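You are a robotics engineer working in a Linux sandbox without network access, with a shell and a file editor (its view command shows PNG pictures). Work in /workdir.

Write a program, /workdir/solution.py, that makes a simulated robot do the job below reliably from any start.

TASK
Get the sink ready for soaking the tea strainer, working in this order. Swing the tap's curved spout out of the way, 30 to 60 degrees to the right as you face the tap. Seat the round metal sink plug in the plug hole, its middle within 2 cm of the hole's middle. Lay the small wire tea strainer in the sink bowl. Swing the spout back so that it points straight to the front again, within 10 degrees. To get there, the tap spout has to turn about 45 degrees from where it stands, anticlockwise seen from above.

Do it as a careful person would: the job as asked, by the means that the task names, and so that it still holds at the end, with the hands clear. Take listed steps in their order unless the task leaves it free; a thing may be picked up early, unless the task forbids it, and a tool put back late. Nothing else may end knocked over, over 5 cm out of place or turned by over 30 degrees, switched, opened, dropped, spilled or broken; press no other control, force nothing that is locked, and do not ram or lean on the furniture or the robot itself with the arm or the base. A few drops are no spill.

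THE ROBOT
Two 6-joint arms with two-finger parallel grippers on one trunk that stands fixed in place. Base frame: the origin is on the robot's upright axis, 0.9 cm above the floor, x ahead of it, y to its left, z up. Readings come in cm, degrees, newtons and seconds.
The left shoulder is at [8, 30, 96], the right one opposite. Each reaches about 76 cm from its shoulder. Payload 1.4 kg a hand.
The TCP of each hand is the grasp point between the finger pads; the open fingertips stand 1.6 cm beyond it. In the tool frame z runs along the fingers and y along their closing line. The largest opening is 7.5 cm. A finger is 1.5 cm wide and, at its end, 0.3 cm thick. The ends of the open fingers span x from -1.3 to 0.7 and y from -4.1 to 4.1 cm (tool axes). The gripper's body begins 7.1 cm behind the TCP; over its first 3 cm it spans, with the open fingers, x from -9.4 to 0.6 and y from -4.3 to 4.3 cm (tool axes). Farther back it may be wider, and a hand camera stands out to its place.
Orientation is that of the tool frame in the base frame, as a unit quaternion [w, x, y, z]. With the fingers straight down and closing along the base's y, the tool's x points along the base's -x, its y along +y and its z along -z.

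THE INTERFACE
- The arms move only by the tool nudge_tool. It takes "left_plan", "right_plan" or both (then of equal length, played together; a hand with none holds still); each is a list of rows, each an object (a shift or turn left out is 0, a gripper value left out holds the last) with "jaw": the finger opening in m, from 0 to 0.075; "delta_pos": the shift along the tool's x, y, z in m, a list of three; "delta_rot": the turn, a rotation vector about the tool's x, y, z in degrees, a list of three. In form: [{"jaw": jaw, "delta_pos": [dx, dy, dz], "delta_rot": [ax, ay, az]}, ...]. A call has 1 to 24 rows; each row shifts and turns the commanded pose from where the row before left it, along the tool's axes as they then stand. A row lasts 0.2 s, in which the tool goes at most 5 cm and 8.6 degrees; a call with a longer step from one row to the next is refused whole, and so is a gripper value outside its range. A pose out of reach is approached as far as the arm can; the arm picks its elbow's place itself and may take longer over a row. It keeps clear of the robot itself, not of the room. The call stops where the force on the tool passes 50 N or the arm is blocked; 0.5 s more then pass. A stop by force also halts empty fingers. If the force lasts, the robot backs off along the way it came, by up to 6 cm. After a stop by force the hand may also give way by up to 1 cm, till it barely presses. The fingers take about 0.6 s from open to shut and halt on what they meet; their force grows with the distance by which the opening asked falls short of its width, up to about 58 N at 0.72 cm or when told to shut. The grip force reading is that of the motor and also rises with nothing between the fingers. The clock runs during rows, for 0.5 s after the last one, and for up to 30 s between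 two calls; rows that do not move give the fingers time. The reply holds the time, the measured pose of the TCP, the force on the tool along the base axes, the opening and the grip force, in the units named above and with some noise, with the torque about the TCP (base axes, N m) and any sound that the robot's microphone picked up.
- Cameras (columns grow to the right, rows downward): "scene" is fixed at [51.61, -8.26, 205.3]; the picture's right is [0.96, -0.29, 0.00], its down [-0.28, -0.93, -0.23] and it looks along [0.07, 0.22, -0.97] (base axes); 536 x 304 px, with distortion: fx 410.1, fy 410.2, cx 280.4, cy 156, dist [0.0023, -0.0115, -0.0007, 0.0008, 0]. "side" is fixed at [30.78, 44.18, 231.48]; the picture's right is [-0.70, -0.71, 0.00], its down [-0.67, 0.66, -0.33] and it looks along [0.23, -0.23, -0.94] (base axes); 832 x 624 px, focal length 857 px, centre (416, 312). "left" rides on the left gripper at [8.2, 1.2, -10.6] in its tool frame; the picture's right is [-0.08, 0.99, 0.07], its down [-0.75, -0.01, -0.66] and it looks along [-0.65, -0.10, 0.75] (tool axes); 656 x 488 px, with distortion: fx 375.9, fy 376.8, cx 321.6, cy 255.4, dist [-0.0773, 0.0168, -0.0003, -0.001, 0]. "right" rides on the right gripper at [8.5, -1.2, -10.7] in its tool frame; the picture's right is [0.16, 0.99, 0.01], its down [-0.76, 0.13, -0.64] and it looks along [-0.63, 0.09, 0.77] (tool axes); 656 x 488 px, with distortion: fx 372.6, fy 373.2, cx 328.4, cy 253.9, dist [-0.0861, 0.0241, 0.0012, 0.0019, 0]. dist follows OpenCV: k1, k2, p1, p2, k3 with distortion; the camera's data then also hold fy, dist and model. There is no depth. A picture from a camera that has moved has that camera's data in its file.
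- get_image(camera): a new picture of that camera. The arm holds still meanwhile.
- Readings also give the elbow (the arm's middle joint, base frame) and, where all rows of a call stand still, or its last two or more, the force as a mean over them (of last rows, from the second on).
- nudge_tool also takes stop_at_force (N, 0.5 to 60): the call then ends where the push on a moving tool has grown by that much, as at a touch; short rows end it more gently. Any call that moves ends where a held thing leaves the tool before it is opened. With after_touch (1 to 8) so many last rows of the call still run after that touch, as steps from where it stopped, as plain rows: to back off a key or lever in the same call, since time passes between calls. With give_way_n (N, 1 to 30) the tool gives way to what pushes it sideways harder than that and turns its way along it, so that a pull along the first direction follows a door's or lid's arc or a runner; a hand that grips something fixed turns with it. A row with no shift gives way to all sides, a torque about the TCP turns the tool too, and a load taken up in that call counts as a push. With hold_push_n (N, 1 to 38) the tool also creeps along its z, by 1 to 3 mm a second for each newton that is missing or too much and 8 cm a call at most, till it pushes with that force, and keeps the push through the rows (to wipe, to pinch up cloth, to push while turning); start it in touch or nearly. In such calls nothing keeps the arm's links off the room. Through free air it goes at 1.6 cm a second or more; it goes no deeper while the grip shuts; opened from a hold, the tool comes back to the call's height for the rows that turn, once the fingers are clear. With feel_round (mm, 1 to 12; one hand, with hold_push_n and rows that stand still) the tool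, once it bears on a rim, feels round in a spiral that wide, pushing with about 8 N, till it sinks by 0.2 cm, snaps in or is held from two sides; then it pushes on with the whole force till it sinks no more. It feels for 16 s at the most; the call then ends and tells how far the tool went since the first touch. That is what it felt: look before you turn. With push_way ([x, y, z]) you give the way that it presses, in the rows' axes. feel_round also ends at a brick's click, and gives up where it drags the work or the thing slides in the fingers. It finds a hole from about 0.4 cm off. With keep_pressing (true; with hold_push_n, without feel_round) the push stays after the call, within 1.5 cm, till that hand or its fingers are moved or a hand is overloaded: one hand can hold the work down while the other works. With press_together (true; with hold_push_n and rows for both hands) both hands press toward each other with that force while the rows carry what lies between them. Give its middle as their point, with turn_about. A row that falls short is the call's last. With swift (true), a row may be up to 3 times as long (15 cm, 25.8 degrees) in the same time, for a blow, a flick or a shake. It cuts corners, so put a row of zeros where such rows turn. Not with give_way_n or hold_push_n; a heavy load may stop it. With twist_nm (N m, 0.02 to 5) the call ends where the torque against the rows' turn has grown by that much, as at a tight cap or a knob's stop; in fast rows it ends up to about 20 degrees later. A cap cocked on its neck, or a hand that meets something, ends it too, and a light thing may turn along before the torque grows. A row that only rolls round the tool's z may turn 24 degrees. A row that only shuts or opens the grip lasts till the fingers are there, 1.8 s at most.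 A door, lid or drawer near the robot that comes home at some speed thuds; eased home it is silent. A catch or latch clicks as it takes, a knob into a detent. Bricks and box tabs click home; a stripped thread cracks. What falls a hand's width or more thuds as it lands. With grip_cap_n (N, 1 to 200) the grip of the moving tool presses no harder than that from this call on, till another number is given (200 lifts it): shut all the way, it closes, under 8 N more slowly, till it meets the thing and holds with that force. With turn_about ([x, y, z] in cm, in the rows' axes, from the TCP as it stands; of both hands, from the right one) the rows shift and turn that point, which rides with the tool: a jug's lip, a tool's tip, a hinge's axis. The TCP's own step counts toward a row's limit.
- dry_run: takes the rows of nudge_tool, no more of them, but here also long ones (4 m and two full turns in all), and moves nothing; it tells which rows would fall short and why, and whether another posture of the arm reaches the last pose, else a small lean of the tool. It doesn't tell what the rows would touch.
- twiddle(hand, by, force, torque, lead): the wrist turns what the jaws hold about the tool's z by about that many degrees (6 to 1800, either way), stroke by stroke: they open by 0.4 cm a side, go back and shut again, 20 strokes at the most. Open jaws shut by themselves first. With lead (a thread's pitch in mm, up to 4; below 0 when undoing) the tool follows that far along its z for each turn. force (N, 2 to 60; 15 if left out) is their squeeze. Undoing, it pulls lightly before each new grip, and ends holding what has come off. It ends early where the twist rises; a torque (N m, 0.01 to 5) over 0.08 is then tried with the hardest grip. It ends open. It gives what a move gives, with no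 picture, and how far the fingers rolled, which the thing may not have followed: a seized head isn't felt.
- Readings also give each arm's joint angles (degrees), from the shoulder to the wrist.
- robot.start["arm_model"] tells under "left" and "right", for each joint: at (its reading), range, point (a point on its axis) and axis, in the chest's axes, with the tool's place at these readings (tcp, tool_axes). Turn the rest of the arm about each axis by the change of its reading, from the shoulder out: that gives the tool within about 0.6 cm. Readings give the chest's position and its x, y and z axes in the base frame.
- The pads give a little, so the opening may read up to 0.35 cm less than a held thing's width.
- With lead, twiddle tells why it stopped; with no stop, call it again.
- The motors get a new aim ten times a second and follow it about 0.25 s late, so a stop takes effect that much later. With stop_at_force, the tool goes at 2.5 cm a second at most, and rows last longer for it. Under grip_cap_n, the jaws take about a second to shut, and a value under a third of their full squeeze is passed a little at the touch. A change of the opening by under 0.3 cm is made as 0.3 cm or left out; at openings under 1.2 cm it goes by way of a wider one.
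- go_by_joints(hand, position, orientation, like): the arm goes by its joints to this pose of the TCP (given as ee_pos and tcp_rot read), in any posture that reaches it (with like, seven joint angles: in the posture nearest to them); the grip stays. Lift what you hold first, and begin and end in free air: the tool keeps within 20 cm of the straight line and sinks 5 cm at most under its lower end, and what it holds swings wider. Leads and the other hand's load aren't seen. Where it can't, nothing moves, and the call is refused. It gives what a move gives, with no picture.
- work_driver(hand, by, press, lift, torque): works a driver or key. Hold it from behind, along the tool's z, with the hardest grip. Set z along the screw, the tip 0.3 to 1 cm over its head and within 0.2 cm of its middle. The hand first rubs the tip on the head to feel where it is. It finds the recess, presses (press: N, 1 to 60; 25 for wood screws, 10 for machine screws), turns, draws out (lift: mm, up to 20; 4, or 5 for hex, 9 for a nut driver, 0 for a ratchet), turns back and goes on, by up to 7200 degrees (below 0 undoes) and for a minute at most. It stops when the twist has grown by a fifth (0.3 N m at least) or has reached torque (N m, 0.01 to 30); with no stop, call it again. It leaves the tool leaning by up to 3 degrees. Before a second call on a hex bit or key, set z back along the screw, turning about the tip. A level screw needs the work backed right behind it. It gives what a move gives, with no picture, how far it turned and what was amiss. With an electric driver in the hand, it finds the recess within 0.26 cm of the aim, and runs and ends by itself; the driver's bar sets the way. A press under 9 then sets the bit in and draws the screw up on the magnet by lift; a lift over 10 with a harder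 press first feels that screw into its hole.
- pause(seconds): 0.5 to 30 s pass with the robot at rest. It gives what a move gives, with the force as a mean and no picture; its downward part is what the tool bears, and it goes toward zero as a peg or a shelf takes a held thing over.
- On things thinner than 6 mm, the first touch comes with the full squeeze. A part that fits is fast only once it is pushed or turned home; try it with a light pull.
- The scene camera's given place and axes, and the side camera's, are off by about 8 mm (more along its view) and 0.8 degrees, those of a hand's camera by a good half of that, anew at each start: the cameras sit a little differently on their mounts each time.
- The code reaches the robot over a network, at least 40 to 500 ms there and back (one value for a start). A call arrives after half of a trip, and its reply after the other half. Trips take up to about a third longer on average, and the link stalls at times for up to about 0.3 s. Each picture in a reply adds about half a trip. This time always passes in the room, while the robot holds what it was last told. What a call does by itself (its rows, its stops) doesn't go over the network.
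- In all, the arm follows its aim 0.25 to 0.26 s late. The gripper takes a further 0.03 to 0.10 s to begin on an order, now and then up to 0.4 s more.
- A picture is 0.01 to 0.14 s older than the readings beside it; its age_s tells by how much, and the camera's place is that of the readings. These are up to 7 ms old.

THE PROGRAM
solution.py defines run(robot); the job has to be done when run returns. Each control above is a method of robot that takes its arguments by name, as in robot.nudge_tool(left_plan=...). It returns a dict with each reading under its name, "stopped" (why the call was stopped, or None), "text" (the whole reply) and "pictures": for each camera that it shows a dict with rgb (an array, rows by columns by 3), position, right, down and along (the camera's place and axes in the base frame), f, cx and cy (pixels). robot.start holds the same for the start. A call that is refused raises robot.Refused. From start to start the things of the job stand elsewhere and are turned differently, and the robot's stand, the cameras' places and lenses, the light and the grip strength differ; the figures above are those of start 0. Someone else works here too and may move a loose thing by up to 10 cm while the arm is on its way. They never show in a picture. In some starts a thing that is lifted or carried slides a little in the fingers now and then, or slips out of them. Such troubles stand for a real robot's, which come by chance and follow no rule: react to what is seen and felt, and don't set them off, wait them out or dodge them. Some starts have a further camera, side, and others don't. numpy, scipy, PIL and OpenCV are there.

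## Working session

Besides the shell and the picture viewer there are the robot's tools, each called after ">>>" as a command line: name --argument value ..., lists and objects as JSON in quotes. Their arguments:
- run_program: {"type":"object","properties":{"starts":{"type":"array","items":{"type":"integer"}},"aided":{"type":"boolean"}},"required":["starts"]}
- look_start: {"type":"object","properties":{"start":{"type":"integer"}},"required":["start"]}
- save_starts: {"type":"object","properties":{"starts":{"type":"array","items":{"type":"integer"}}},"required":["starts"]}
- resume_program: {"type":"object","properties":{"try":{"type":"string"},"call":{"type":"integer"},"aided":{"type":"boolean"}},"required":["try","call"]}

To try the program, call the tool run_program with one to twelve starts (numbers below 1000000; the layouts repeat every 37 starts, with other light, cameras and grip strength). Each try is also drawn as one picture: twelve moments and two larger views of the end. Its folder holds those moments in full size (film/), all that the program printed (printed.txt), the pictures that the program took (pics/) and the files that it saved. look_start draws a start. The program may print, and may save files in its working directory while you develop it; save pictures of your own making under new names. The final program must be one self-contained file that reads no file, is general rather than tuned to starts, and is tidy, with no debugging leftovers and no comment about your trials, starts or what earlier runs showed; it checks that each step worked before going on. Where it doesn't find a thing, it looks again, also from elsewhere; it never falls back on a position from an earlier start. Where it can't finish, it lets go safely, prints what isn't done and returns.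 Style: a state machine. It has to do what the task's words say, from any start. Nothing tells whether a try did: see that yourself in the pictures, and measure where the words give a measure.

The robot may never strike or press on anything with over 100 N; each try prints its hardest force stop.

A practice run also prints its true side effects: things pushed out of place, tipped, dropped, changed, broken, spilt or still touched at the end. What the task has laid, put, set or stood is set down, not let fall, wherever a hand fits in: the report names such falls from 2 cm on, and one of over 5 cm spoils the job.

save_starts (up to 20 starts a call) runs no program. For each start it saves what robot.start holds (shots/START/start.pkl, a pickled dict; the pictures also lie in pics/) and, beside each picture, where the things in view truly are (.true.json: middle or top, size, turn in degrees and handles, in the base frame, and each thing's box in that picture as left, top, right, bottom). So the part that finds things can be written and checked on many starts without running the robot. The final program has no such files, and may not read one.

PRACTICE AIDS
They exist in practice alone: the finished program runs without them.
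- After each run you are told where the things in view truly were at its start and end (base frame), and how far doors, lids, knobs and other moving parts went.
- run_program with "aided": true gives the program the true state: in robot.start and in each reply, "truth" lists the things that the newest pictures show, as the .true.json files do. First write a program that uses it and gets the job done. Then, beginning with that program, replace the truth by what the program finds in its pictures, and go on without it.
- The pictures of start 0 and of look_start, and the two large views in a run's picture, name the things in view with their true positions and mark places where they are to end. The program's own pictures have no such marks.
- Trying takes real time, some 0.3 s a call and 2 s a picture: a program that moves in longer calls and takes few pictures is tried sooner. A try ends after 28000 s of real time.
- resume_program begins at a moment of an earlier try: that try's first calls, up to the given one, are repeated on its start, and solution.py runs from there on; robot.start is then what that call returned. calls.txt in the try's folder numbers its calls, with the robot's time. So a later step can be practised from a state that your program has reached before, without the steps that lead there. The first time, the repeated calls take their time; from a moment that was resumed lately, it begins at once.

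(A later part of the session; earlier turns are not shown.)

```bash
cd /workdir && cat src/d_arm.py
```

```text
# ---------------------------------------------------------------- moving

WIDE = 7.5


class Setback(Exception):
    """A step did not work out and may be tried again."""


class World:
    """What is known of the room: the sink's frame, the spout's angle and spheres round loose things."""

    def __init__(self):
        self.sink = None
        self.spout = 0.0
        self.loose = {}

    def loose_distance(self, points, ignore=()):
        return np.min([np.full(points.shape[:-1], np.inf)]
                      + [spheres_distance(points, spheres) for name, spheres in self.loose.items()
                         if name not in ignore and len(spheres)], 0)

    def distance(self, points, ignore=()):
        distance = np.minimum(room_distance(points), self.loose_distance(points, ignore))
        return distance if "spout" in ignore else np.minimum(distance, spout_distance(points, self.spout))


def leg(first, last):
    return np.linspace(first, last, int(np.abs(last - first).max() / 0.02) + 2)


def shortest_way(nodes, free):
    """Free postures from the first node to the second by way of the others, or None."""
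    cost = np.linalg.norm((nodes[:, None] - nodes) * [5, 4, 3, 2, 2, 1], axis=2) + 0.3
    for _ in range(3000):
        total, toward_goal = csgraph.dijkstra(cost, indices=1, return_predecessors=True)
        if not np.isfinite(total[0]):
            break
        way, node = [nodes[:1]], 0
        while node != 1:
            step = toward_goal[node]
            way.append(leg(nodes[node], nodes[step])[1:])
            if not (free(way[-1][::6]).all() and free(way[-1]).all()):
                cost[node, step] = cost[step, node] = np.inf
                break
            node = step
        else:
            return np.concatenate(way)
    return None


class Arm:
    """One arm with its camera. Poses are in the sink frame unless they are called measured or commanded.

    The readings differ from the truth by errors in the sink's pose (6), the joints (6) and the hand (6),
    which a Kalman filter learns from the sink's outline in each picture.
    """

    DOUBT = np.r_[1.8, 1.8, 1.5, np.radians([0.3, 0.3, 1.2, 0.4, 0.5, 0.3, 1.8, 1.5, 2.5]),
                  0.35, 0.35, 0.35, np.radians([0.35, 0.35, 0.35])]
    FRICTION = np.radians([0.15, 0.7, 0.4, 0.2, 0.2, 0.1])
    STIFFNESS = np.array([8000, 8000, 8000, 2000, 1000, 1000])
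    TUCKED = np.radians([0, -22, 108, 84, 90, 0])

    def __init__(self, robot, side, world):
        self.robot, self.side, self.world = robot, side, world
        self.kin = Kinematics(robot.start["arm_model"][side], np.array(robot.start["chest position"]))
        self.read(robot.start)
        self.commanded, self.looked_from = self.measured, self.joints
        self.jaw, self.way_out = WIDE, None
        self.lens = View(robot.start["pictures"][side])
        self.mount = inverse(self.measured) @ self.lens.frame
        self.camera = fit_camera(robot.start["pictures"][side], self.mount, self.opening)
        self.body = arm_spheres(self.kin)
        self.load = np.zeros((0, 4))
        self.errors, self.doubt = np.zeros(18), np.diag(self.DOUBT ** 2)
        self.poor_eyes = []
        self.random = np.random.default_rng(0)

    def read(self, reply):
        w, x, y, z = reply[self.side + "_tcp_rot"]
        self.measured = pose(Rotation.from_quat([x, y, z, w]).as_matrix(), reply[self.side + "_ee_pos"])
        self.joints = np.radians(reply[self.side + "_joint angles"])[Kinematics.USED]
        self.opening = reply[self.side + "_width"]
        self.force = np.array(reply[self.side + "_ft_force"])
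        self.reply = reply

    def to_sink(self, errors=None):
        errors = self.errors if errors is None else errors
        return inverse(self.world.sink @ small_pose(errors[..., :6]))

    def tool_at(self, joints, errors=None):
        errors = self.errors if errors is None else errors
        return self.to_sink(errors) @ self.kin.forward(joints + errors[..., 6:12]) @ small_pose(errors[..., 12:])

    @property
    def tool(self):
        return (self.tool_at(self.joints) @ inverse(self.kin.forward(self.joints)))[0] @ self.measured

    @property
    def foot(self):
        return carry(self.to_sink(), self.kin.foot)

    def solve(self, tools):
        """The joint readings at which the tool truly has these poses, and their room (below 0: out of reach)."""
        joints, reached = self.kin.solve(inverse(self.to_sink()) @ tools @ inverse(small_pose(self.errors[12:])))
        joints = joints - self.errors[6:12]
        return joints, np.where(reached, self.kin.room(joints), -1.0)

    def postures(self, tools):
        """Joint readings for tool poses; where one can't be had, the fingers are pitched farther out until it can."""
        tools = np.reshape(tools, (-1, 4, 4))
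        across = np.cross(tools[-1, :3, 3] - self.foot, Z)
        joints, room = self.solve(tools)
        for angle in np.radians(np.arange(1.5, 31, 1.5)):
            short = room < 0.015
            if not short.any():
                return joints
            pitched = pose(turn(across, angle) @ tools[short, :3, :3], tools[short, :3, 3])
            joints[short], room[short] = self.solve(pitched)
        raise Setback(f"the {self.side} arm does not reach")

    def look(self):
        """Takes a picture and learns from it where the hand is; gives its edges and the sink's score."""
        view = View(self.robot.get_image(camera=self.side)["pictures"][self.side])
        self.measured = view.frame @ inverse(self.mount)
        kept = np.r_[np.ones(12), np.full(6, np.exp(-np.linalg.norm(self.joints - self.looked_from) / 1.5))]
        self.looked_from, self.errors = self.joints, kept * self.errors
        self.doubt = np.outer(kept, kept) * self.doubt + np.diag((1 - kept ** 2) * self.DOUBT ** 2)
        nudged = inverse(self.tool_at(self.joints)) @ self.tool_at(self.joints, self.errors + 1e-4 * np.eye(18))
        effect = np.c_[nudged[:, :3, 3], rotvec(nudged[:, :3, :3])].T / 1e-4
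        scatter, tool = np.linalg.cholesky(effect @ self.doubt @ effect.T), self.tool

        def place(values):
            return tool @ inverse(tool @ small_pose(values @ scatter.T))

        view.frame = tool @ self.camera
        edges = Edges(view, hand_mask(view, self.camera, self.opening))
        values, score, firmness = fit_sink(edges, place, np.ones(6))
        if score > 0.3:
            gain = self.doubt @ effect.T @ inverse(scatter).T
            share = firmness @ inverse(firmness + np.eye(6))
            self.errors = self.errors + gain @ share @ values
            self.doubt = self.doubt - gain @ share @ gain.T
            view.frame = self.tool @ self.camera
        return edges, score

    def learn_sink_from(self, other):
        self.errors[:6], self.doubt[:6, :6] = other.errors[:6], 2 * other.doubt[:6, :6]

    def look_out(self):
        """Draws the hand up and in, and gives a coarse view from there of what lies ahead, in the base frame."""
        lookout = self.kin.forward(np.radians([0, -35, 105, 70, 90, 0]))[0]
        raised = pose(self.measured[:3, :3], (*self.measured[:2, 3], max(self.measured[2, 3], 100)))
        self.play([raised, *between(raised, lookout, np.linspace(0.1, 1, 10))])
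        picture = self.robot.get_image(camera=self.side)["pictures"][self.side]
        smaller = {name: picture[name] / 2 for name in ("f", "fy", "cx", "cy") if name in picture}
        return View({**picture, **smaller, "rgb": cv2.pyrDown(np.uint8(picture["rgb"]))})

    def holds(self):
        return len(self.load) > 0 and self.opening > 0.1

    def note_place(self):
        points, radii = self.spheres(self.joints)
        self.world.loose[self.side] = np.c_[points[0], radii + 2]

    def spheres(self, joints, opening=None):
        """Spheres round the arm in each posture. Given an opening, the parts that are meant to touch are left out."""
        fingers = np.r_[finger_spheres(self.jaw), self.load] if opening is None else finger_spheres(opening, tips=False)
        hand = placed_spheres(self.kin.tool, np.r_[camera_spheres(self.camera), fingers])
        rows = np.r_[self.body, np.c_[np.full(len(hand), 5), hand]]
        links = (self.to_sink() @ self.kin.links(joints + self.errors[6:12]))[:, :, :3]
        points = np.empty((len(links), len(rows), 3))
        for link in range(1, 6):
            on = rows[:, 0] == link
            points[:, on] = (links[:, link] @ np.c_[rows[on, 1:4], np.ones(on.sum())].T).transpose(0, 2, 1)
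        return points, rows[:, 4]

    def clearance(self, joints, ignore=(), opening=None):
        points, radii = self.spheres(joints, opening)
        return (self.world.distance(points, (self.side, *ignore)) - radii).min(1)

    def strain(self, tools, ignore, opening=4.5, slack=0.0):
        """What poses cost for lying near the room or the joints' limits; infinite where they can't be had."""
        joints, room = self.solve(tools)
        cost, fine = np.full(len(room), np.inf), room > 0.04
        if fine.any():
            clearance = self.clearance(joints[fine], ignore, opening) + slack
            cost[fine] = np.interp(clearance, (0.2, 0.6, 1.0, 1.7, 2.7), (13, 6, 3, 1, 0), left=np.inf)
        return cost + 100 * np.maximum(0.2 - room, 0) ** 2 + 12 * np.maximum(0.75 - joints[:, 2], 0) ** 2

    def route(self, goal, margin):
        """Postures that lead from here to the goal through free air; a load stays over the counter or the bowl."""
        ends = np.array([self.joints, goal])
        end_tools = self.kin.forward(ends)
        end_room = self.clearance(ends)
        brink = min(FRONT + 10, self.tool_at(ends)[:, 0, 3].min() - 2) if len(self.load) else -np.inf

        def free(joints):
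            away = np.linalg.norm(self.kin.forward(joints)[:, None, :3, 3] - end_tools[:, :3, 3], axis=2)
            needed = np.minimum(margin, (end_room - 0.3 + 0.15 * away).min(1))
            return (self.clearance(joints) >= needed) & (self.tool_at(joints)[:, 0, 3] > brink)

        near = np.repeat(end_tools, 600, 0)
        widths = self.random.uniform(0.2, 1, (len(near), 1))
        swings = Rotation.from_rotvec(widths * self.random.normal(0, 0.45, (len(near), 3))).as_matrix()
        shifts = widths * self.random.uniform((-16, -12, 0), (10, 12, 34), (len(near), 3))
        vias, reached = self.kin.solve(pose(swings @ near[:, :3, :3], near[:, :3, 3] + shifts))
        vias = self.random.permutation(vias[reached & (self.kin.room(vias) > 0.06)])
        way = shortest_way(np.r_[ends, vias[free(vias)][:140]], free)
        if way is None:
            raise Setback(f"no free way for the {self.side} arm")
        for _ in range(25):
            first, last = np.sort(self.random.choice(len(way), 2, replace=False))
            shortcut = leg(way[first], way[last])
            if free(shortcut).all():
                way = np.r_[way[:first], shortcut, way[last + 1:]]
        return way

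    def play(self, aims, rest=1, **options):
        """Runs the tool through commanded poses, with the fingers at jaw."""
        rows, last = [], self.commanded
        for aim in list(aims) + [aims[-1]] * rest:
            far, angle = gap(last, aim)
            count = max(1, int(np.ceil(max(far / 4.5, angle / 8))))
            for step in between(last, aim, np.arange(1, count + 1) / count):
                delta = inverse(last) @ step
                rows.append(({"delta_pos": (delta[:3, 3] / 100).tolist(), "jaw": self.jaw / 100,
                              "delta_rot": np.degrees(rotvec(delta[:3, :3])).tolist()}, step))
                last = step
        for first in range(0, len(rows), 24):
            plan, steps = zip(*rows[first:first + 24])
            reply = self.robot.nudge_tool(**{self.side + "_plan": list(plan)}, **options)
            self.read(reply)
            self.commanded = steps[-1]
            if "left the tool" in reply["text"]:
                self.load = self.load[:0]
            if reply["stopped"] or "commanded pose is now" in reply["text"]:
                self.commanded = self.measured
                raise Setback(f"the {self.side} arm was stopped: {reply['stopped']}")

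    def set_jaw(self, opening, **options):
        self.jaw = opening
        self.play([self.commanded], rest=3, **options)

    def glide(self, *goals, pace=1.5, push=0):
        """Moves straight through poses, aiming ahead by as much as the soft joints trail their command.

        With push (N), the joints are wound up to press straight down that hard meanwhile.
        """
        way = [self.tool]
        for goal in goals:
            far, angle = gap(way[-1], goal)
            count = max(1, int(np.ceil(max(far / pace, angle / (3 * pace)))))
            way += list(between(way[-1], goal, np.arange(1, count + 1) / count))
        here = self.kin.solve(self.measured)[0]
        joints, aims = np.r_[here, self.postures(way[1:])], []
        lag = np.clip(self.kin.solve(self.commanded)[0] - here, -0.045, 0.045)[0]
        for posture, step in zip(joints, np.diff(joints, axis=0, prepend=here)):
            lag += np.clip(step / 0.012, -1, 1) * np.maximum(self.FRICTION - np.sign(step) * lag, 0)
            aims.append(posture + lag)
        if push:
            pushes = push * np.r_[0.25, 0.5, 0.75, 1, np.ones(len(aims)), 0.7, 0.35, 0]
            aims = np.array([aims[0]] * 4 + aims + [aims[-1]] * 3)
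            aims -= pushes[:, None] * self.kin.levers(aims) / self.STIFFNESS
        self.play(self.kin.forward(np.clip(aims, *self.kin.limits.T)))

    def settle(self, goal, within=0.25, pace=1.0):
        for _ in range(4):
            self.glide(goal, pace=pace)
            if gap(self.tool, goal)[0] < within or "leant on" in self.reply["text"]:
                break

    def travel(self, joints, pace=3.5, margin=2.5):
        """Goes to a posture through free air, the slower the nearer it comes to anything."""
        postures = self.route(joints, margin)
        way, paces = self.kin.forward(postures), np.clip(0.5 * self.clearance(postures), 1.3, pace)
        aims, last = [], self.commanded
        for step, following, most in zip(way[1:-1], way[2:], paces[2:]):
            far, angle = gap(last, following)
            if far > most or angle > 2.2 * most:
                aims.append(step)
                last = step
        self.play(aims + [way[-1]])

    def park(self):
        """Draws the hand in to the shoulder, high up and to the side where there is room."""
        outward = -np.sign(self.kin.foot[1]) * np.radians([35, 20, 50, 5, -10, -25])
        postures = self.TUCKED + np.outer(outward, np.eye(6)[0])
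        self.travel(postures[np.minimum(self.clearance(postures), 9).argmax()])

    def grasp(self, tool, way_in, force):
        """Comes in to a pose from an offset (back, up), narrower if a finger is held up, and shuts the fingers."""
        self.way_out = (self.jaw, way_in)
        self.settle(drawn_out(tool, *way_in), 0.35)
        self.settle(tool, 0.3)
        if gap(self.tool, tool)[0] > 0.4:
            self.set_jaw(0.7 * self.jaw)
            self.settle(tool, 0.3)
        self.set_jaw(0, grip_cap_n=force)

    def release(self):
        """Opens the fingers, but not so far that they wedge in anything, and leaves the way they came."""
        (jaw, (back, up)), self.way_out, self.load = self.way_out, None, self.load[:0]
        shut = self.opening
        self.set_jaw(jaw)
        if self.opening < jaw - 0.4:
            self.set_jaw((shut + self.opening) / 2)
        self.glide(drawn_out(self.tool, back, up), backed(self.tool, 1.9 * back, 1.9 * up))

    def viewpoint(self, points, distance, way):
        """A posture in which the hand camera shows the points from about that far, looking about that way."""
        middle = points.mean(0)
        ahead = carry(self.world.sink, middle) - self.kin.foot
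        yaw = self.kin.at[0] + (bearing(ahead) - self.kin.heading) * self.kin.axes[0, 2]
        centre = np.array([yaw, 0.3, 1.35, 0.8, np.pi / 2, 0])
        joints = centre + self.random.uniform(-1, 1, (40000, 6)) * (0.7, 0.9, 0.75, 0.65, 0.8, 1.6)
        cameras = self.tool_at(joints) @ self.camera
        sight = middle - cameras[:, :3, 3]
        local = (points - cameras[:, None, :3, 3]) @ cameras[:, :3, :3]
        covered = np.pad(hand_mask(self.lens, self.camera, self.jaw)[1:-1, 1:-1], 1, constant_values=True)
        freedom = np.float32(np.minimum(ndimage.distance_transform_edt(~covered) / 30, 1))
        shown = sample(freedom, self.lens.project(local, np.eye(4)))
        scores = (unit(sight) @ way - 2 * np.abs(np.log(np.linalg.norm(sight, axis=1) / distance))
                  - 0.15 * np.abs(joints - self.joints).sum(1) - 0.15 * np.abs(joints - centre)[:, 4:].sum(1))
        for eye in self.poor_eyes:
            scores -= 0.3 * np.maximum(8 - np.linalg.norm(cameras[:, :3, 3] - eye, axis=1), 0)
        best = np.argsort(-scores - 6 * shown.mean(1))[:2500]
        best = best[self.clearance(joints[best]) > 3.5]
        if not len(best):
            raise Setback(f"no viewpoint for the {self.side} hand")
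        scores = [scores[k] + 6 * (shown[k] * in_sight(points, cameras[k, :3, 3])).mean() for k in best]
        return joints[best[np.argmax(scores)]]

    def inspect(self, points, distance, way):
        self.jaw = WIDE
        self.travel(self.viewpoint(points, distance, way))
        return self.look()

    def shun_viewpoint(self):
        self.poor_eyes.append((self.tool @ self.camera)[:3, 3])
```

>>> run_program --starts '[2076,2111,2112,2107]' --aided true

```text
start 2076: the program ran to its end; ended at 321 s after 125 calls; force stops 0; side effects: none; picture: runs/035_start2076/film.png
truly, at the start (base frame, cm): tap spout middle [81.1, 29.2, 118.2], turned to 0.0 degrees (shut 0.0, open 60.0); plug middle [73.5, 35.3, 75.3], turned -30.0 degrees; kitchen sink plug hole top [68.4, 28.2, 74.0], turned -85.0 degrees; tea strainer middle [68.1, -5.4, 93.3], turned 107.0 degrees; sink bowl inside top [65.5, 27.9, 74.0], turned -85.0 degrees; sponge middle [45.9, -19.7, 92.6]; dish brush middle [67.2, -34.1, 92.9], turned -3.0 degrees; tap lever middle [89.4, 24.0, 98.2], turned to 0.0 degrees (shut 0.0, open 40.0); top sink unit drawer middle [65.2, -50.4, 78.6], slid to 0.0 (shut 0.0, open 47.5); dish cloth middle [62.6, -60.7, 91.0], its own corners [[44.8, -47.4, 91.1], [49.2, -77.3, 91.1], [79.4, -73.4, 91.1], [74.9, -43.5, 91.1]], 100% lying open
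truly, at the end (base frame, cm): tap spout middle [81.1, 29.2, 118.2], turned to 0.0 degrees (shut 0.0, open 60.0); plug middle [73.5, 35.3, 75.3], turned -30.0 degrees; kitchen sink plug hole top [68.4, 28.2, 74.0], turned -85.0 degrees; tea strainer middle [68.1, -5.4, 93.3], turned 107.0 degrees; sink bowl inside top [65.5, 27.9, 74.0], turned -85.0 degrees; sponge middle [45.9, -19.7, 92.6]; tap lever middle [89.4, 24.0, 98.2], turned to 0.0 degrees (shut 0.0, open 40.0); dish brush middle [67.2, -34.1, 92.9], turned -3.0 degrees; top sink unit drawer middle [65.2, -50.4, 78.6], slid to 0.0 (shut 0.0, open 47.5); washing-up liquid bottle middle [85.0, -21.7, 100.9], turned -50.0 degrees; dish cloth middle [62.6, -60.7, 91.0], its own corners [[44.8, -47.4, 91.1], [49.2, -77.3, 91.1], [79.4, -73.4, 91.1], [74.9, -43.5, 91.1]], 100% lying open
truly, parts that move: tap spout turns from 0 (shut) to 60 (open) degrees: 0 at the start, 0 to 0 on the way, 0 at the end; tap lever turns from 0 (shut) to 40 (open) degrees: 0 at the start, 0 to 0 on the way, 0 at the end; top sink unit drawer slides from 0 (shut) to 475 (open) mm: 0 at the start, 0 to 0 on the way, 0 at the end
none 60

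start 2111: the program ran to its end; ended at 141 s after 64 calls; force stops 0; side effects: none; picture: runs/035_start2111/film.png
truly, at the start (base frame, cm): tap spout middle [83.5, 25.3, 119.2], turned to 0.0 degrees (shut 0.0, open 60.0); plug middle [74.3, 26.3, 76.3], turned 71.0 degrees; kitchen sink plug hole top [70.8, 26.3, 75.0], turned -95.0 degrees; tea strainer middle [65.7, -11.3, 94.3], turned -34.0 degrees; sink bowl inside top [67.8, 26.6, 75.0], turned -95.0 degrees; dish cloth middle [50.1, -60.2, 92.1], its own corners [[34.8, -44.2, 92.1], [34.2, -74.4, 92.1], [64.5, -75.7, 92.1], [65.2, -45.4, 92.1]], 100% lying open; dish brush middle [52.0, -31.3, 94.0], turned 36.0 degrees; sponge middle [45.7, -17.5, 93.6]; top sink unit drawer middle [54.5, -50.6, 79.6], slid to 0.0 (shut 0.0, open 47.5)
truly, at the end (base frame, cm): tap spout middle [83.5, 25.3, 119.2], turned to 0.0 degrees (shut 0.0, open 60.0); plug middle [74.3, 26.3, 76.3], turned 71.0 degrees; kitchen sink plug hole top [70.8, 26.3, 75.0], turned -95.0 degrees; tea strainer middle [65.7, -11.3, 94.3], turned -34.0 degrees; sink bowl inside top [67.8, 26.6, 75.0], turned -95.0 degrees; tap lever middle [90.7, 18.7, 99.2], turned to 0.0 degrees (shut 0.0, open 40.0); dish cloth middle [50.1, -60.2, 92.1], its own corners [[34.8, -44.2, 92.1], [34.2, -74.4, 92.1], [64.5, -75.7, 92.1], [65.2, -45.4, 92.1]], 100% lying open; dish brush middle [52.0, -31.3, 94.0], turned 36.0 degrees; sponge middle [45.7, -17.5, 93.6]; top sink unit drawer middle [54.5, -50.6, 79.6], slid to 0.0 (shut 0.0, open 47.5)
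truly, parts that move: tap spout turns from 0 (shut) to 60 (open) degrees: 0 at the start, 0 to 0 on the way, 0 at the end; top sink unit drawer slides from 0 (shut) to 475 (open) mm: 0 at the start, 0 to 0 on the way, 0 at the end; tap lever turns from 0 (shut) to 40 (open) degrees: 0 at the start, 0 to 0 on the way, 0 at the end
none 50
none 60
none 66

start 2112: the program ran to its end; ended at 335 s after 156 calls; force stops 0; side effects: none; picture: runs/035_start2112/film.png
truly, at the start (base frame, cm): tap spout middle [75.1, -56.3, 117.6], turned to 0.0 degrees (shut 0.0, open 60.0); plug middle [79.6, -33.9, 74.7], turned 170.0 degrees; kitchen sink plug hole top [66.7, -46.6, 73.4], turned -139.0 degrees; tea strainer middle [32.2, -72.9, 92.7], turned -98.0 degrees; sink bowl inside top [64.8, -44.4, 73.4], turned -139.0 degrees; sponge middle [16.8, -68.8, 92.0]; dish brush middle [10.2, -81.0, 92.4], turned -55.0 degrees; washing-up liquid bottle middle [35.2, -88.0, 100.3], turned 172.0 degrees; bottle cap middle [35.2, -88.0, 109.7], turned 172.0 degrees
truly, at the end (base frame, cm): tap spout middle [75.1, -56.3, 117.6], turned to 0.0 degrees (shut 0.0, open 60.0); plug middle [79.6, -33.9, 74.7], turned 170.0 degrees; kitchen sink plug hole top [66.7, -46.6, 73.4], turned -139.0 degrees; tea strainer middle [32.2, -72.9, 92.7], turned -98.0 degrees; sink bowl inside top [64.8, -44.4, 73.4], turned -139.0 degrees
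truly, parts that move: tap spout turns from 0 (shut) to 60 (open) degrees: 0 at the start, 0 to 0 on the way, 0 at the end; left sink unit sink cupboard door turns from 0 (shut) to 94 (open) degrees: 0 at the start, 0 to 0 on the way, 0 at the end; tap lever turns from 0 (shut) to 40 (open) degrees: 0 at the start, 0 to 0 on the way, 0 at the end

start 2107: the program ran to its end; ended at 306 s after 126 calls; force stops 0; side effects: none; picture: runs/035_start2107/film.png
truly, at the start (base frame, cm): tap spout middle [77.7, 37.5, 118.8], turned to 0.0 degrees (shut 0.0, open 60.0); plug middle [49.2, 54.0, 75.9], turned 12.0 degrees; kitchen sink plug hole top [65.0, 37.7, 74.6], turned -91.0 degrees; tea strainer middle [65.0, 2.6, 93.9], turned 151.0 degrees; sink bowl inside top [62.0, 37.7, 74.6], turned -91.0 degrees; dish cloth middle [50.3, -50.1, 91.7], its own corners [[33.9, -35.1, 91.7], [35.3, -65.4, 91.7], [65.7, -64.5, 91.7], [64.3, -34.3, 91.7]], 100% lying open; top sink unit drawer middle [54.0, -40.2, 79.2], slid to 0.0 (shut 0.0, open 47.5); sponge middle [46.0, -9.8, 93.2]
truly, at the end (base frame, cm): tap spout middle [77.7, 37.5, 118.8], turned to 0.0 degrees (shut 0.0, open 60.0); plug middle [49.2, 54.0, 75.9], turned 12.0 degrees; kitchen sink plug hole top [65.0, 37.7, 74.6], turned -91.0 degrees; tea strainer middle [65.0, 2.6, 93.9], turned 151.0 degrees; sink bowl inside top [62.0, 37.7, 74.6], turned -91.0 degrees; tap lever middle [85.4, 31.4, 98.8], turned to 0.0 degrees (shut 0.0, open 40.0); dish cloth middle [50.3, -50.1, 91.7], its own corners [[33.9, -35.1, 91.7], [35.3, -65.4, 91.7], [65.7, -64.5, 91.7], [64.3, -34.3, 91.7]], 100% lying open; top sink unit drawer middle [54.0, -40.2, 79.2], slid to 0.0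 (shut 0.0, open 47.5); sponge middle [46.0, -9.8, 93.2]
truly, parts that move: tap spout turns from 0 (shut) to 60 (open) degrees: 0 at the start, 0 to 0 on the way, 0 at the end; top sink unit drawer slides from 0 (shut) to 475 (open) mm: 0 at the start, 0 to 0 on the way, 0 at the end; tap lever turns from 0 (shut) to 40 (open) degrees: 0 at the start, 0 to 0 on the way, 0 at the end
none 70.5
```

```bash
cd /workdir && cat src/g_plan.py src/h_job.py
```

```text
# ---------------------------------------------------------------- choosing grips and places

WAY_IN = (1.0, 2.3)
HOVER = (2.5, 4.5)


@dataclass
class Grips:
    """Ways to take a thing: the tool's poses, the thing's frame in the shut hand, its width there, and the costs."""

    tools: np.ndarray
    held: np.ndarray
    widths: np.ndarray
    costs: np.ndarray


class Thing:
    """A loose thing of the job: where it was last seen, and what went wrong with it so far."""

    name, spheres, worth_a_look = "", None, 0.0
    drag_jaw, drag_push, seat_push = 0.0, 0.0, 0.0

    def __init__(self, world):
        self.world, self.frame, self.set_by_hand = world, None, False
        self.missed_at, self.failed_tools = None, []

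    def put(self, frame):
        self.frame = frame
        self.world.loose[self.name] = placed_spheres(frame, self.spheres)

    def plan_place(self, arm, held, places):
        """The cost and the tool pose of the best of the places for the thing when it is held so."""
        tools = places[0] @ inverse(held)
        costs = places[1] + arm.strain(tools, self.ignored)
        best = np.argsort(costs)[:100]
        costs = costs[best] + 0.5 * arm.strain(backed(tools[best], *WAY_IN), self.ignored)
        return costs.min(), tools[best[costs.argmin()]]

    def plan_grip(self, arm, places):
        """The cost and the index of the best grip from which the thing can also be put down."""
        grips = self.grips()
        tips = (grips.tools @ grid([0], (-2.4, 2.4), (-1, 1.2), [1]).T)[:, :3].transpose(0, 2, 1)
        crowding = np.maximum(1.5 - self.world.loose_distance(tips, self.ignored).min(1), 0)
        costs = (grips.costs + 2 * crowding ** 2 + self.distrust(grips.tools) + arm.strain(grips.tools, self.ignored)
                 + 0.5 * arm.strain(backed(grips.tools, HOVER[0], WAY_IN[1]), self.ignored))
        best = (np.inf, None)
        for k in best_apart(grips.held[:, :3].reshape(-1, 12), -costs, np.tile((0.15, 0.15, 0.15, 2.5), 3), 40):
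            if costs[k] < best[0]:
                cost = costs[k] + self.plan_place(arm, grips.held[k], places)[0]
                best = (cost, k) if cost < best[0] else best
        return best

    def plan_drag(self, arm):
        """The cost and the tool poses of the best way to draw the thing within reach with the fingertips."""
        way, costs = self.drags(unit((arm.foot - self.frame[:3, 3]) * (1, 1, 0)))
        costs += self.distrust(way[0])
        for tools in (backed(way[0], HOVER[0], WAY_IN[1]), way[0], way[-1]):
            costs += arm.strain(tools, self.ignored, self.drag_jaw, slack=0.6)
        return costs.min(), [tools[costs.argmin()] for tools in way]

    def distrust(self, tools):
        return sum(4 * np.exp(-(((tools - failed) * (3, 3, 3, 0.3)) ** 2).sum((1, 2))) for failed in self.failed_tools)

    @property
    def ignored(self):
        return self.name, "left", "right"


class Plug(Thing):
    name, spheres, worth_a_look = "plug", PLUG_SPHERES, 0.46
    drag_jaw, drag_push, seat_push = 3.1, 0.0, 8.0

    def off_hole(self):
        return np.linalg.norm(self.frame[:2, 3] - HOLE[:2])

    def scan(self, edges, about):
        """The likeliest frames in a picture, with their scores, on the surface round a point."""
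        return [find_plug(edges), find_plug(edges, about, 2)]

    def refit(self, edges):
        frame, score = find_plug(edges, self.frame[:3, 3], 2)
        return frame if score > 0.4 else None

    def drags(self, toward):
        """Pinches of the knob, rolled to keep the camera off the floor, that shove it sideways and then pull."""
        options = grid(np.arange(-30, 31, 3), np.arange(50, 69), np.arange(-60, 61, 5), (0.7, 0.95, 1.15, 1.35))
        (yaw, pitch, roll), short = np.radians(options[:, :3].T), options[:, 3:]
        rots = attitude(bearing(-toward) + yaw, pitch) @ turn(Z, roll)
        first = backed(pose(rots, self.frame[:3, 3] + PLUG_KNOB), short, 0)
        sideways = unit(rots[:, :, 1] * (1, 1, 0) * (rots[:, :, 1] @ toward)[:, None])
        way = [first, shifted(first, 2 * sideways + 0.4 * Z), shifted(first, (HOLE - self.frame[:3, 3]) / 2)]
        return way, 30 * rots[:, 2, 1] ** 2 + 8 * short[:, 0] ** 2

    def grips(self):
        yaw, pitch, lean = np.radians(grid(np.arange(-180, 180, 6), np.arange(-12, 61, 4), np.arange(-30, 31, 10))).T
        tools = backed(pose(attitude(yaw, pitch, lean), self.frame[:3, 3] + PLUG_KNOB), 0.5, 0)
        held = inverse(tools) @ pose(turn(Z, yaw), self.frame[:3, 3])
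        costs = 2 * (np.arccos(np.cos(pitch) * np.cos(lean)) - 0.2) ** 2 + 50 * tools[:, 2, 1] ** 2
        return Grips(tools, held, np.full(len(tools), 2.0), costs)

    def places(self, other):
        """Frames in which the plug may be set on the hole, and their costs."""
        yaw, tilt = np.radians(grid(np.arange(-180, 180, 6), (-4, 0, 4))).T
        return pose(turn(Z, yaw) @ turn(Y, tilt), HOLE + np.outer(np.abs(tilt), 2 * Z)), 1000 * tilt ** 2


class Strainer(Thing):
    name, spheres, worth_a_look = "strainer", STRAINER_SPHERES, 0.37
    drag_jaw, drag_push, seat_push = 0.0, 4.0, 3.0

    def in_bowl(self):
        return self.frame is not None and self.frame[2, 3] < COUNTER / 2

    def laid_at(self, x, y, z, yaw):
        """Its frames at these spots, both upright and lying the way it does now."""
        lyings = LYINGS[sorted({0, np.argmax(LYINGS[:, 2, :3] @ self.frame[2, :3])})]
        return (level_pose(x, y, z, yaw)[:, None] @ lyings).reshape(-1, 4, 4)

    def scan(self, edges, about):
        return [find_strainer(edges, level_under(about), lying) for lying in LYINGS]

    def refit(self, edges):
        frame, score = fit_strainer(edges, self.frame, (0.5, 0.5, 0.3, 0.02, 0.01, 0.02))
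        return frame if score > 0.24 else None

    def drags(self, toward):
        """Pulls with the shut fingertips down in the cup."""
        yaw, pitch, roll = np.radians(grid(np.arange(-20, 21, 5), np.arange(30, 71, 2), np.arange(-80, 81, 10))).T
        rots = attitude(bearing(-toward) + yaw, pitch) @ turn(Z, roll)
        first = pose(rots, self.frame[:3, 3] + 0.5 * toward - 1.8 * Z - rots @ (0.3, 0, 1.5))
        return [first, shifted(first, 7 * toward)], 4 * pitch ** 2 + roll ** 2

    def grips(self):
        return Grips(*map(np.concatenate, zip(self.handle_grips(), self.rim_grips())))

    def handle_grips(self):
        """Grips across the handle. In a skew one the closing fingers turn the strainer square to themselves."""
        options = grid((-6, -8), (0, 180), np.arange(-20, 21, 10), np.arange(-10, 56, 5))
        along, (way, skew, pitch) = options[:, 0], np.radians(options[:, 1:].T)
        points = carry(self.frame, np.outer(along, X))
        points[:, 2] = np.maximum(points[:, 2], level_under(points) + 1.6 * np.cos(pitch) + 0.5 * np.sin(pitch) - 0.2)
        square = bearing(self.frame[:3, 0]) + way
        held = inverse(pose(attitude(square, pitch), points)) @ self.frame
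        costs = 2 * (pitch - 0.2) ** 2 + 8 * skew ** 2 + 0.1 * way - 0.1 * along
        widths = np.full(len(way), 1.78 * abs(self.frame[2, 2]))
        return pose(attitude(square + skew, pitch), points), held, widths, costs

    def rim_grips(self):
        """Pinches of the cup's rim, away from the handle; the fingers may slope inward with the cup's wall."""
        options = grid(np.arange(-120, 121, 10), (-90, 90), np.arange(0, 66, 5), (0, 12, 24))
        around, side, pitch, slope = np.radians(options.T)
        points = carry(UPRIGHT, 3.2 * turn(Z, around) @ X) - np.outer(0.5 * np.sin(pitch), Z)
        wall = turn(Z, around + side) @ turn(X, np.sign(side) * slope)
        tools = self.frame @ inverse(UPRIGHT) @ pose(wall @ attitude(0, pitch), points)
        too_low = np.maximum(level_under(self.frame[:3, 3]) + 2.5 - tools[:, 2, 3], 0)
        costs = 2 * (pitch - 0.2) ** 2 + 3 + np.cos(around) + 10 * (slope - 0.1) ** 2 + 20 * too_low
        return tools, inverse(tools) @ self.frame, np.full(len(side), 0.5), costs

    def places(self, other):
        return [np.concatenate(part) for part in zip(self.bowl_places(), self.relay_places(other))]

    def footprints(self, frames):
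        return self.spheres[:, :3] @ frames[:, :3, :3].transpose(0, 2, 1) + frames[:, None, :3, 3]

    def bowl_places(self):
        """New frames in which it may be laid on the bowl's floor, clear of the walls and the plug, and their costs."""
        x, y, yaw = grid(np.arange(-12, 13, 2), np.arange(-16, 17, 2), np.radians(np.arange(-180, 180, 10))).T
        frames = self.laid_at(x, y, 0, yaw)
        points = self.footprints(frames)
        free = np.minimum(-box_distance(points, (0, 0), (17, 21.5), 4), box_distance(points, HOLE[:2], (4, 4), 4))
        free = (free - self.spheres[:, 3]).min(1)
        away = np.linalg.norm((frames - self.frame) @ (-5, 0, 0, 1), axis=1)
        costs = 0.5 * np.maximum(3.5 - free, 0) ** 2 + np.maximum(9 - away, 0)
        frames, costs = frames[free > 1.2], costs[free > 1.2]
        frames = (frames[:, None] @ pose(turn(Y, np.radians([-10, -5, 0, 8, 16])))).reshape(-1, 4, 4)
        frames[:, 2, 3] = -(frames[:, 2, :3] @ STRAINER_FEET.T).min(1)
        return frames, (costs[:, None] + (5, 1, 0, 1, 5)).ravel()

    def relay_places(self, other):
        """Frames on the counter from which the other arm can take it on, and their costs."""
        x, y, yaw = grid(np.arange(-26, 8, 3), np.arange(-44, -8, 3), np.radians(np.arange(-180, 180, 15))).T
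        frames = self.laid_at(x, y, COUNTER, yaw)
        points = self.footprints(frames)
        on_top = np.minimum(box_distance(points, (0, 0), (19, 23.5), 5), points[..., 0] - FRONT - 2).min(1) > 1.5
        frames = frames[on_top & (self.world.loose_distance(points, self.ignored).min(1) > 3.5)]
        handles, heading = frames[:, :3, 3] - 6 * frames[:, :3, 0], bearing(frames[:, :3, 0])
        costs = np.min([other.strain(pose(attitude(heading + way, pitch), handles), self.ignored) + 0.3 * way + pitch
                        for way in (0, np.pi) for pitch in (0.35, 0.55, 0.75)], 0)
        usable = (costs < 6) & (not self.in_bowl())
        return frames[usable], costs[usable] + 8


def plan_swing(arm, first, last):
    """The cost and the tool poses of the best way to lead the spout by its mouth from one angle to another."""
    options = grid(np.radians(np.arange(-80, 81, 5)), np.radians(np.arange(50, 126, 5)), (1, 0.5, 0), (0.7, -0.3))
    yaw, pitch, follow, depth = options.T
    ignored = ("spout", "left", "right")

    def tools(angle):
        mouth = spout_line(angle)[-1] + 2.7 * Z
        return backed(pose(attitude(yaw + follow * angle, pitch), mouth), -depth[:, None], 0)

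    costs = (pitch - np.pi / 2) ** 2 + 1.5 * (1 - follow) + 3 * (0.7 - depth)
    for angle in (first, last):
        costs += (0.8 * (yaw - (1 - follow) * angle) ** 2 + arm.strain(tools(angle), ignored)
                  + arm.strain(backed(tools(angle), 7, 0), ignored))
    return costs.min(), [tools(angle)[costs.argmin()] for angle in np.linspace(first, last, 10)]


# ---------------------------------------------------------------- the job

class State(Enum):
    FIND_SINK = auto()
    SWING_AWAY = auto()
    FIND_PLUG = auto()
    DRAG_PLUG = auto()
    TAKE_PLUG = auto()
    SEAT_PLUG = auto()
    FIND_STRAINER = auto()
    DRAG_STRAINER = auto()
    TAKE_STRAINER = auto()
    LAY_STRAINER = auto()
    CHECK_PLUG = auto()
    SWING_BACK = auto()
    DONE = auto()
    GIVE_UP = auto()


STEPS = ("swinging the spout away", "seating the plug", "laying the strainer in the bowl", "swinging the spout back")
AFTER_SETBACK = {State.DRAG_PLUG: State.FIND_PLUG, State.TAKE_PLUG: State.FIND_PLUG,
                 State.DRAG_STRAINER: State.FIND_STRAINER, State.TAKE_STRAINER: State.FIND_STRAINER}
MOST_VISITS = 10
SINK_MARKS = np.r_[rounded_box((0, 0), (18, 22), 5, COUNTER, 10), grid((-2, 14), (-15, 0, 15), [0])]
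TAP_MARKS = np.r_[grid([18], (-20, 0, 20), [COUNTER]), grid([10], (-25, 25), [COUNTER])]
FLOOR_SPOTS = grid((-14, -7, 0, 7, 14), (-18, -9, 0, 9, 18), [0])
COUNTER_SPOTS = np.r_[grid((-19, -5, 9), (-27, -38, -50), [COUNTER + 2]), circle(7, COUNTER + 2, 12, (-3, -38, 0))]


class Job:
    def __init__(self, robot):
        self.robot, self.world = robot, World()
        self.arms = [Arm(robot, side, self.world) for side in ("left", "right")]
        self.plug, self.strainer = Plug(self.world), Strainer(self.world)
        self.arm, self.oriented = None, set()
        self.held = None
        self.green, self.bottle_score = np.zeros(len(COUNTER_CELLS)), 0.45
        self.visits, self.steps_done = Counter(), 0

    def run(self):
        state = State.FIND_SINK
        while state not in (State.DONE, State.GIVE_UP):
            self.visits[state] += 1
            if self.visits[state] > MOST_VISITS:
                state = State.GIVE_UP
            else:
                state = self.attempt(getattr(self, state.name.lower())) or AFTER_SETBACK.get(state, state)
        if self.arm:
            self.attempt(self.let_go)
            self.attempt(self.arm.park)
        print("Done." if state is State.DONE else "Not done: " + "; ".join(STEPS[self.steps_done:]) + ".")

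    def attempt(self, action):
        try:
            return action()
        except (Setback, self.robot.Refused) as setback:
            print(f"Setback in {action.__name__}: {setback}")
            return None

    # ------------------------------------------------------------ states

    def find_sink(self):
        views = [self.fixed_view(camera) for camera in ("scene", "side") if camera in self.robot.start["pictures"]]
        if self.visits[State.FIND_SINK] > 2:
            views += [arm.look_out() for arm in self.arms]
        fits = []
        for view in views:
            sink, score = find_sink(view)
            if score > 0.66:
                fits.append(sink)
                view.frame = inverse(sink) @ view.frame
                self.note_green(Edges(view), 1.0)
        if not fits:
            raise Setback("the sink is not to be seen")
        self.world.sink = between(fits[0], fits[-1], [0.5])[0]
        self.world.loose["trunk"] = placed_spheres(inverse(self.world.sink), grid([0], [0], (90, 105, 120), [14]))
        self.world.loose["bottle"] = grid((15, 22), np.arange(-60, -39, 5), COUNTER + np.arange(3, 20, 5), [4])
        return State.SWING_AWAY

    def swing_away(self):
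        if not 35 <= self.measure_spout() <= 55:
            self.swing((45, 41, 38))
            return State.SWING_AWAY
        self.steps_done = 1
        return State.FIND_PLUG

    def find_plug(self):
        seated = self.plug_within(1.0 + 0.07 * self.visits[State.SEAT_PLUG])
        if not seated or (not self.plug.set_by_hand and self.visits[State.TAKE_PLUG] < 5):
            return State.TAKE_PLUG
        self.steps_done = 2
        return State.FIND_STRAINER

    def drag_plug(self):
        self.drag(self.plug)
        return State.FIND_PLUG

    def take_plug(self):
        return State.SEAT_PLUG if self.take(self.plug) else State.DRAG_PLUG

    def seat_plug(self):
        self.plug.set_by_hand = self.set_down(self.plug)
        return State.FIND_PLUG

    def find_strainer(self):
        areas = (COUNTER_SPOTS, FLOOR_SPOTS)
        self.locate(self.strainer, *(reversed(areas) if self.strainer.in_bowl() else areas))
        if not self.strainer.in_bowl() or (not self.strainer.set_by_hand and self.visits[State.TAKE_STRAINER] < 5):
            return State.TAKE_STRAINER
        self.steps_done = 3
        return State.CHECK_PLUG

    def drag_strainer(self):
        self.drag(self.strainer)
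        return State.FIND_STRAINER

    def take_strainer(self):
        return State.LAY_STRAINER if self.take(self.strainer) else State.DRAG_STRAINER

    def lay_strainer(self):
        self.strainer.set_by_hand = self.set_down(self.strainer)
        return State.FIND_STRAINER

    def check_plug(self):
        if self.plug_within(1.7):
            return State.SWING_BACK
        self.steps_done = 1
        return State.TAKE_PLUG

    def swing_back(self):
        if abs(self.measure_spout()) <= 6:
            return State.DONE
        self.swing((1,))
        return State.SWING_BACK

    # ------------------------------------------------------------ the arms

    def other(self, arm):
        return self.arms[arm is self.arms[0]]

    def nearest(self, point):
        return min(self.arms, key=lambda arm: np.linalg.norm((arm.foot - point)[:2]) - 8 * (arm is self.arm))

    def use(self, arm):
        """Frees the hands, gets the other arm out of the way, and has this one learn where it stands."""
        self.let_go()
        other = self.other(arm)
        if arm is not self.arm:
            arm.note_place()
            if other is self.arm or box_distance(other.tool[:3, 3], (0, -15), (-FRONT, 45)) < 0:
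                other.park()
            other.note_place()
            self.arm = arm
        if arm.side not in self.oriented:
            if arm.inspect(SINK_MARKS, 45, -Z)[1] < 0.7:
                arm.shun_viewpoint()
                raise Setback(f"the {arm.side} hand does not see the sink")
            self.oriented.add(arm.side)
        if other.side not in self.oriented:
            other.learn_sink_from(arm)
        return arm

    def let_go(self):
        """Lowers what the hand may hold onto the surface beneath, and takes the fingers off it."""
        arm = self.arm
        if arm and arm.way_out:
            if arm.holds():
                load = placed_spheres(arm.tool, arm.load)
                arm.settle(shifted(arm.tool, -(load[:, 2] - load[:, 3] - level_under(load)).min() * Z), 0.5)
            arm.release()

    # ------------------------------------------------------------ looking

    def fixed_view(self, camera):
        return View(self.robot.get_image(camera=camera)["pictures"][camera])

    def note_green(self, edges, weight):
        self.green += weight * green_cells(edges)
        self.world.loose["sponge and brush"] = np.insert(COUNTER_CELLS[self.green > 0] - 0.7 * Z, 3, 1.8, axis=1)

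    def measure_spout(self):
        line = spout_line(self.world.spout)
        arm = self.use(self.nearest(line[-1]))
        way = 3 * turn(Z, 0.5 * self.world.spout) @ X - 1.5 * Z
        angle, score = find_spout(arm.inspect(np.r_[line[12::3], TAP_MARKS], 34, way)[0])
        if score < 0.13:
            arm.shun_viewpoint()
            raise Setback("the spout is not to be seen")
        self.world.spout = angle
        return np.degrees(angle)

    def look_down(self, points, distance, steepness):
        """Takes a picture of some points from above, and notes what stands about on the counter."""
        edges, _ = self.use(self.nearest(points.mean(0))).inspect(points, distance, -steepness * Z)
        if level_under(points.mean(0)) and edges.view.frame[2, 3] > COUNTER + 15:
            self.note_green(edges, 0.4)
            bottle, score = find_bottle(edges)
            if score > self.bottle_score:
                self.bottle_score = score
                self.world.loose["bottle"] = grid([bottle[0]], [bottle[1]], COUNTER + np.arange(2, 19, 2), [3.8])
        return edges

    def sweep(self, thing, spots):
        """Looks over an area from one viewpoint after another, and yields frames at which the thing may be."""
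        unseen = spots
        for _ in range(3):
            edges = self.look_down(unseen, 33, 6)
            self.arm.shun_viewpoint()
            eye = edges.view.frame[:3, 3]
            seen = ((sample(edges.open, edges.view.project(unseen)) > 0.5) & in_sight(unseen, eye)
                    & (unit(eye - unseen)[:, 2] > 0.6))
            unseen = spots if seen.all() else unseen[~seen]
            frame, score = likeliest(thing.scan(edges, spots.mean(0)))
            if score > thing.worth_a_look:
                yield frame

    def locate(self, thing, *areas):
        """Looks closely where the thing was last, then at each guess from a search of the areas, till it shows."""
        known = [] if thing.frame is None else [thing.frame]
        for guess in chain(known, *[self.sweep(thing, spots) for spots in areas]):
            points = carry(guess, thing.spheres[:, :3])
            edges = self.look_down(np.r_[points, circle(6, 0, 6, points.mean(0))], 25, 3)
            fits = [(frame, score + 0.1 * (score > 0 and gap(frame, guess)[0] < 2.5))
                    for frame, score in thing.scan(edges, guess[:3, 3])]
            frame, score = likeliest(fits)
            if score > 0.5:
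                thing.put(frame)
                return
            self.arm.shun_viewpoint()
        raise Setback(f"the {thing.name} is not to be seen")

    def plug_within(self, limit):
        """Whether the plug lies that near the hole's middle. A near miss is measured again against the whole sink."""
        self.locate(self.plug, FLOOR_SPOTS)
        if limit < self.plug.off_hole() < 3:
            frame = self.plug.refit(self.look_down(SINK_MARKS, 40, 3))
            if frame is not None:
                self.plug.put(frame)
        return self.plug.off_hole() <= limit

    # ------------------------------------------------------------ handling

    def swing(self, targets):
        """Leads the spout by its mouth to the first of the angles (degrees) that an arm reaches well."""
        start = self.world.spout
        plans = [(plan_swing(arm, start, np.radians(target))[0] + 0.3 * abs(target - targets[0]), arm, target)
                 for target in targets for arm in self.arms]
        _, arm, target = min(plans, key=lambda plan: plan[0] - 0.5 * (plan[1] is self.arm))
        cost, tools = plan_swing(self.use(arm), start, np.radians(target))
        if cost == np.inf:
            raise Setback(f"the {arm.side} arm does not reach the spout")
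        arm.jaw = WIDE
        arm.travel(arm.postures(backed(tools[0], 7, 0))[0])
        arm.grasp(tools[0], (3.7, 0), 20)
        if not 1.2 < arm.opening < 3.5:
            raise Setback("the fingers missed the spout")
        try:
            arm.glide(*tools[1:], pace=1.0)
            arm.settle(tools[-1], 0.9)
        finally:
            self.world.spout = bearing(TAP - arm.tool[:3, 3])
        arm.release()

    def hover(self, thing, tool):
        """Stops short of a tool pose and looks once more where the thing lies."""
        self.arm.travel(self.arm.postures(backed(tool, *HOVER))[0])
        frame = thing.refit(self.arm.look()[0])
        if frame is not None:
            thing.put(frame)
        elif thing.missed_at is None or gap(thing.missed_at, thing.frame)[0] > 1.5:
            thing.missed_at = thing.frame
            raise Setback(f"the {thing.name} does not show where it was")

    def drag(self, thing):
        """Draws a thing that lies too far off for a proper grip nearer with the fingertips."""
        arm = self.use(min(self.arms, key=lambda each: thing.plan_drag(each)[0]))
        arm.jaw = thing.drag_jaw
        cost, way = thing.plan_drag(arm)
        if cost < np.inf:
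            self.hover(thing, way[0])
            cost, way = thing.plan_drag(arm)
        if cost == np.inf:
            raise Setback(f"no arm reaches the {thing.name}")
        thing.failed_tools.append(way[0])
        arm.travel(arm.postures(backed(way[0], *HOVER))[0])
        arm.grasp(way[0], WAY_IN, 15)
        shifts = [(tool - way[0])[:3, 3] for tool in way[1:]]
        arm.glide(*shifted(arm.tool, shifts), pace=0.7, push=thing.drag_push)
        thing.put(shifted(thing.frame, shifts[-1]))
        arm.release()

    def take(self, thing):
        """Grips a thing with the arm that does it best; tells whether any arm reaches it."""
        plans = [(*thing.plan_grip(arm, thing.places(self.other(arm))), arm) for arm in self.arms]
        cost, choice, arm = min(plans, key=lambda plan: plan[0] - (plan[2] is self.arm))
        if cost == np.inf:
            return False
        grips = thing.grips()
        self.use(arm).jaw = grips.widths[choice] + 2.5 - 1.5 * abs(grips.tools[choice, 2, 1])
        self.hover(thing, grips.tools[choice])
        grips = thing.grips()
        thing.failed_tools.append(grips.tools[choice])
        arm.grasp(grips.tools[choice], WAY_IN, 30)
        if arm.opening < 0.1 or abs(arm.opening - grips.widths[choice]) > 0.9:
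            raise Setback(f"the fingers missed the {thing.name}")
        thing.failed_tools.pop()
        del self.world.loose[thing.name]
        self.held = grips.held[choice]
        arm.load = placed_spheres(self.held, thing.spheres)
        return True

    def set_down(self, thing):
        """Carries the held thing to its place, presses it lightly down and lets go; tells whether it was still held."""
        arm = self.arm
        if not arm.holds():
            frame = arm.tool @ self.held
            thing.put(shifted(frame, (level_under(frame[:3, 3]) + 1 - frame[2, 3]) * Z))
            arm.release()
            return False
        cost, place = thing.plan_place(arm, self.held, thing.places(self.other(arm)))
        if cost == np.inf:
            self.let_go()
            return False
        arm.glide(shifted(arm.tool, 2.5 * Z), pace=1.0)
        arm.travel(arm.postures(shifted(place, 2.5 * Z))[0], pace=2.0, margin=2.0)
        arm.look()
        arm.settle(shifted(place, 1.2 * Z), 0.3)
        arm.settle(place, 0.45, pace=0.5)
        arm.glide(arm.tool, push=thing.seat_push)
        kept = arm.holds()
        thing.put(arm.tool @ self.held)
        arm.release()
        return kept


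def run(robot):
    Job(robot).run()
```

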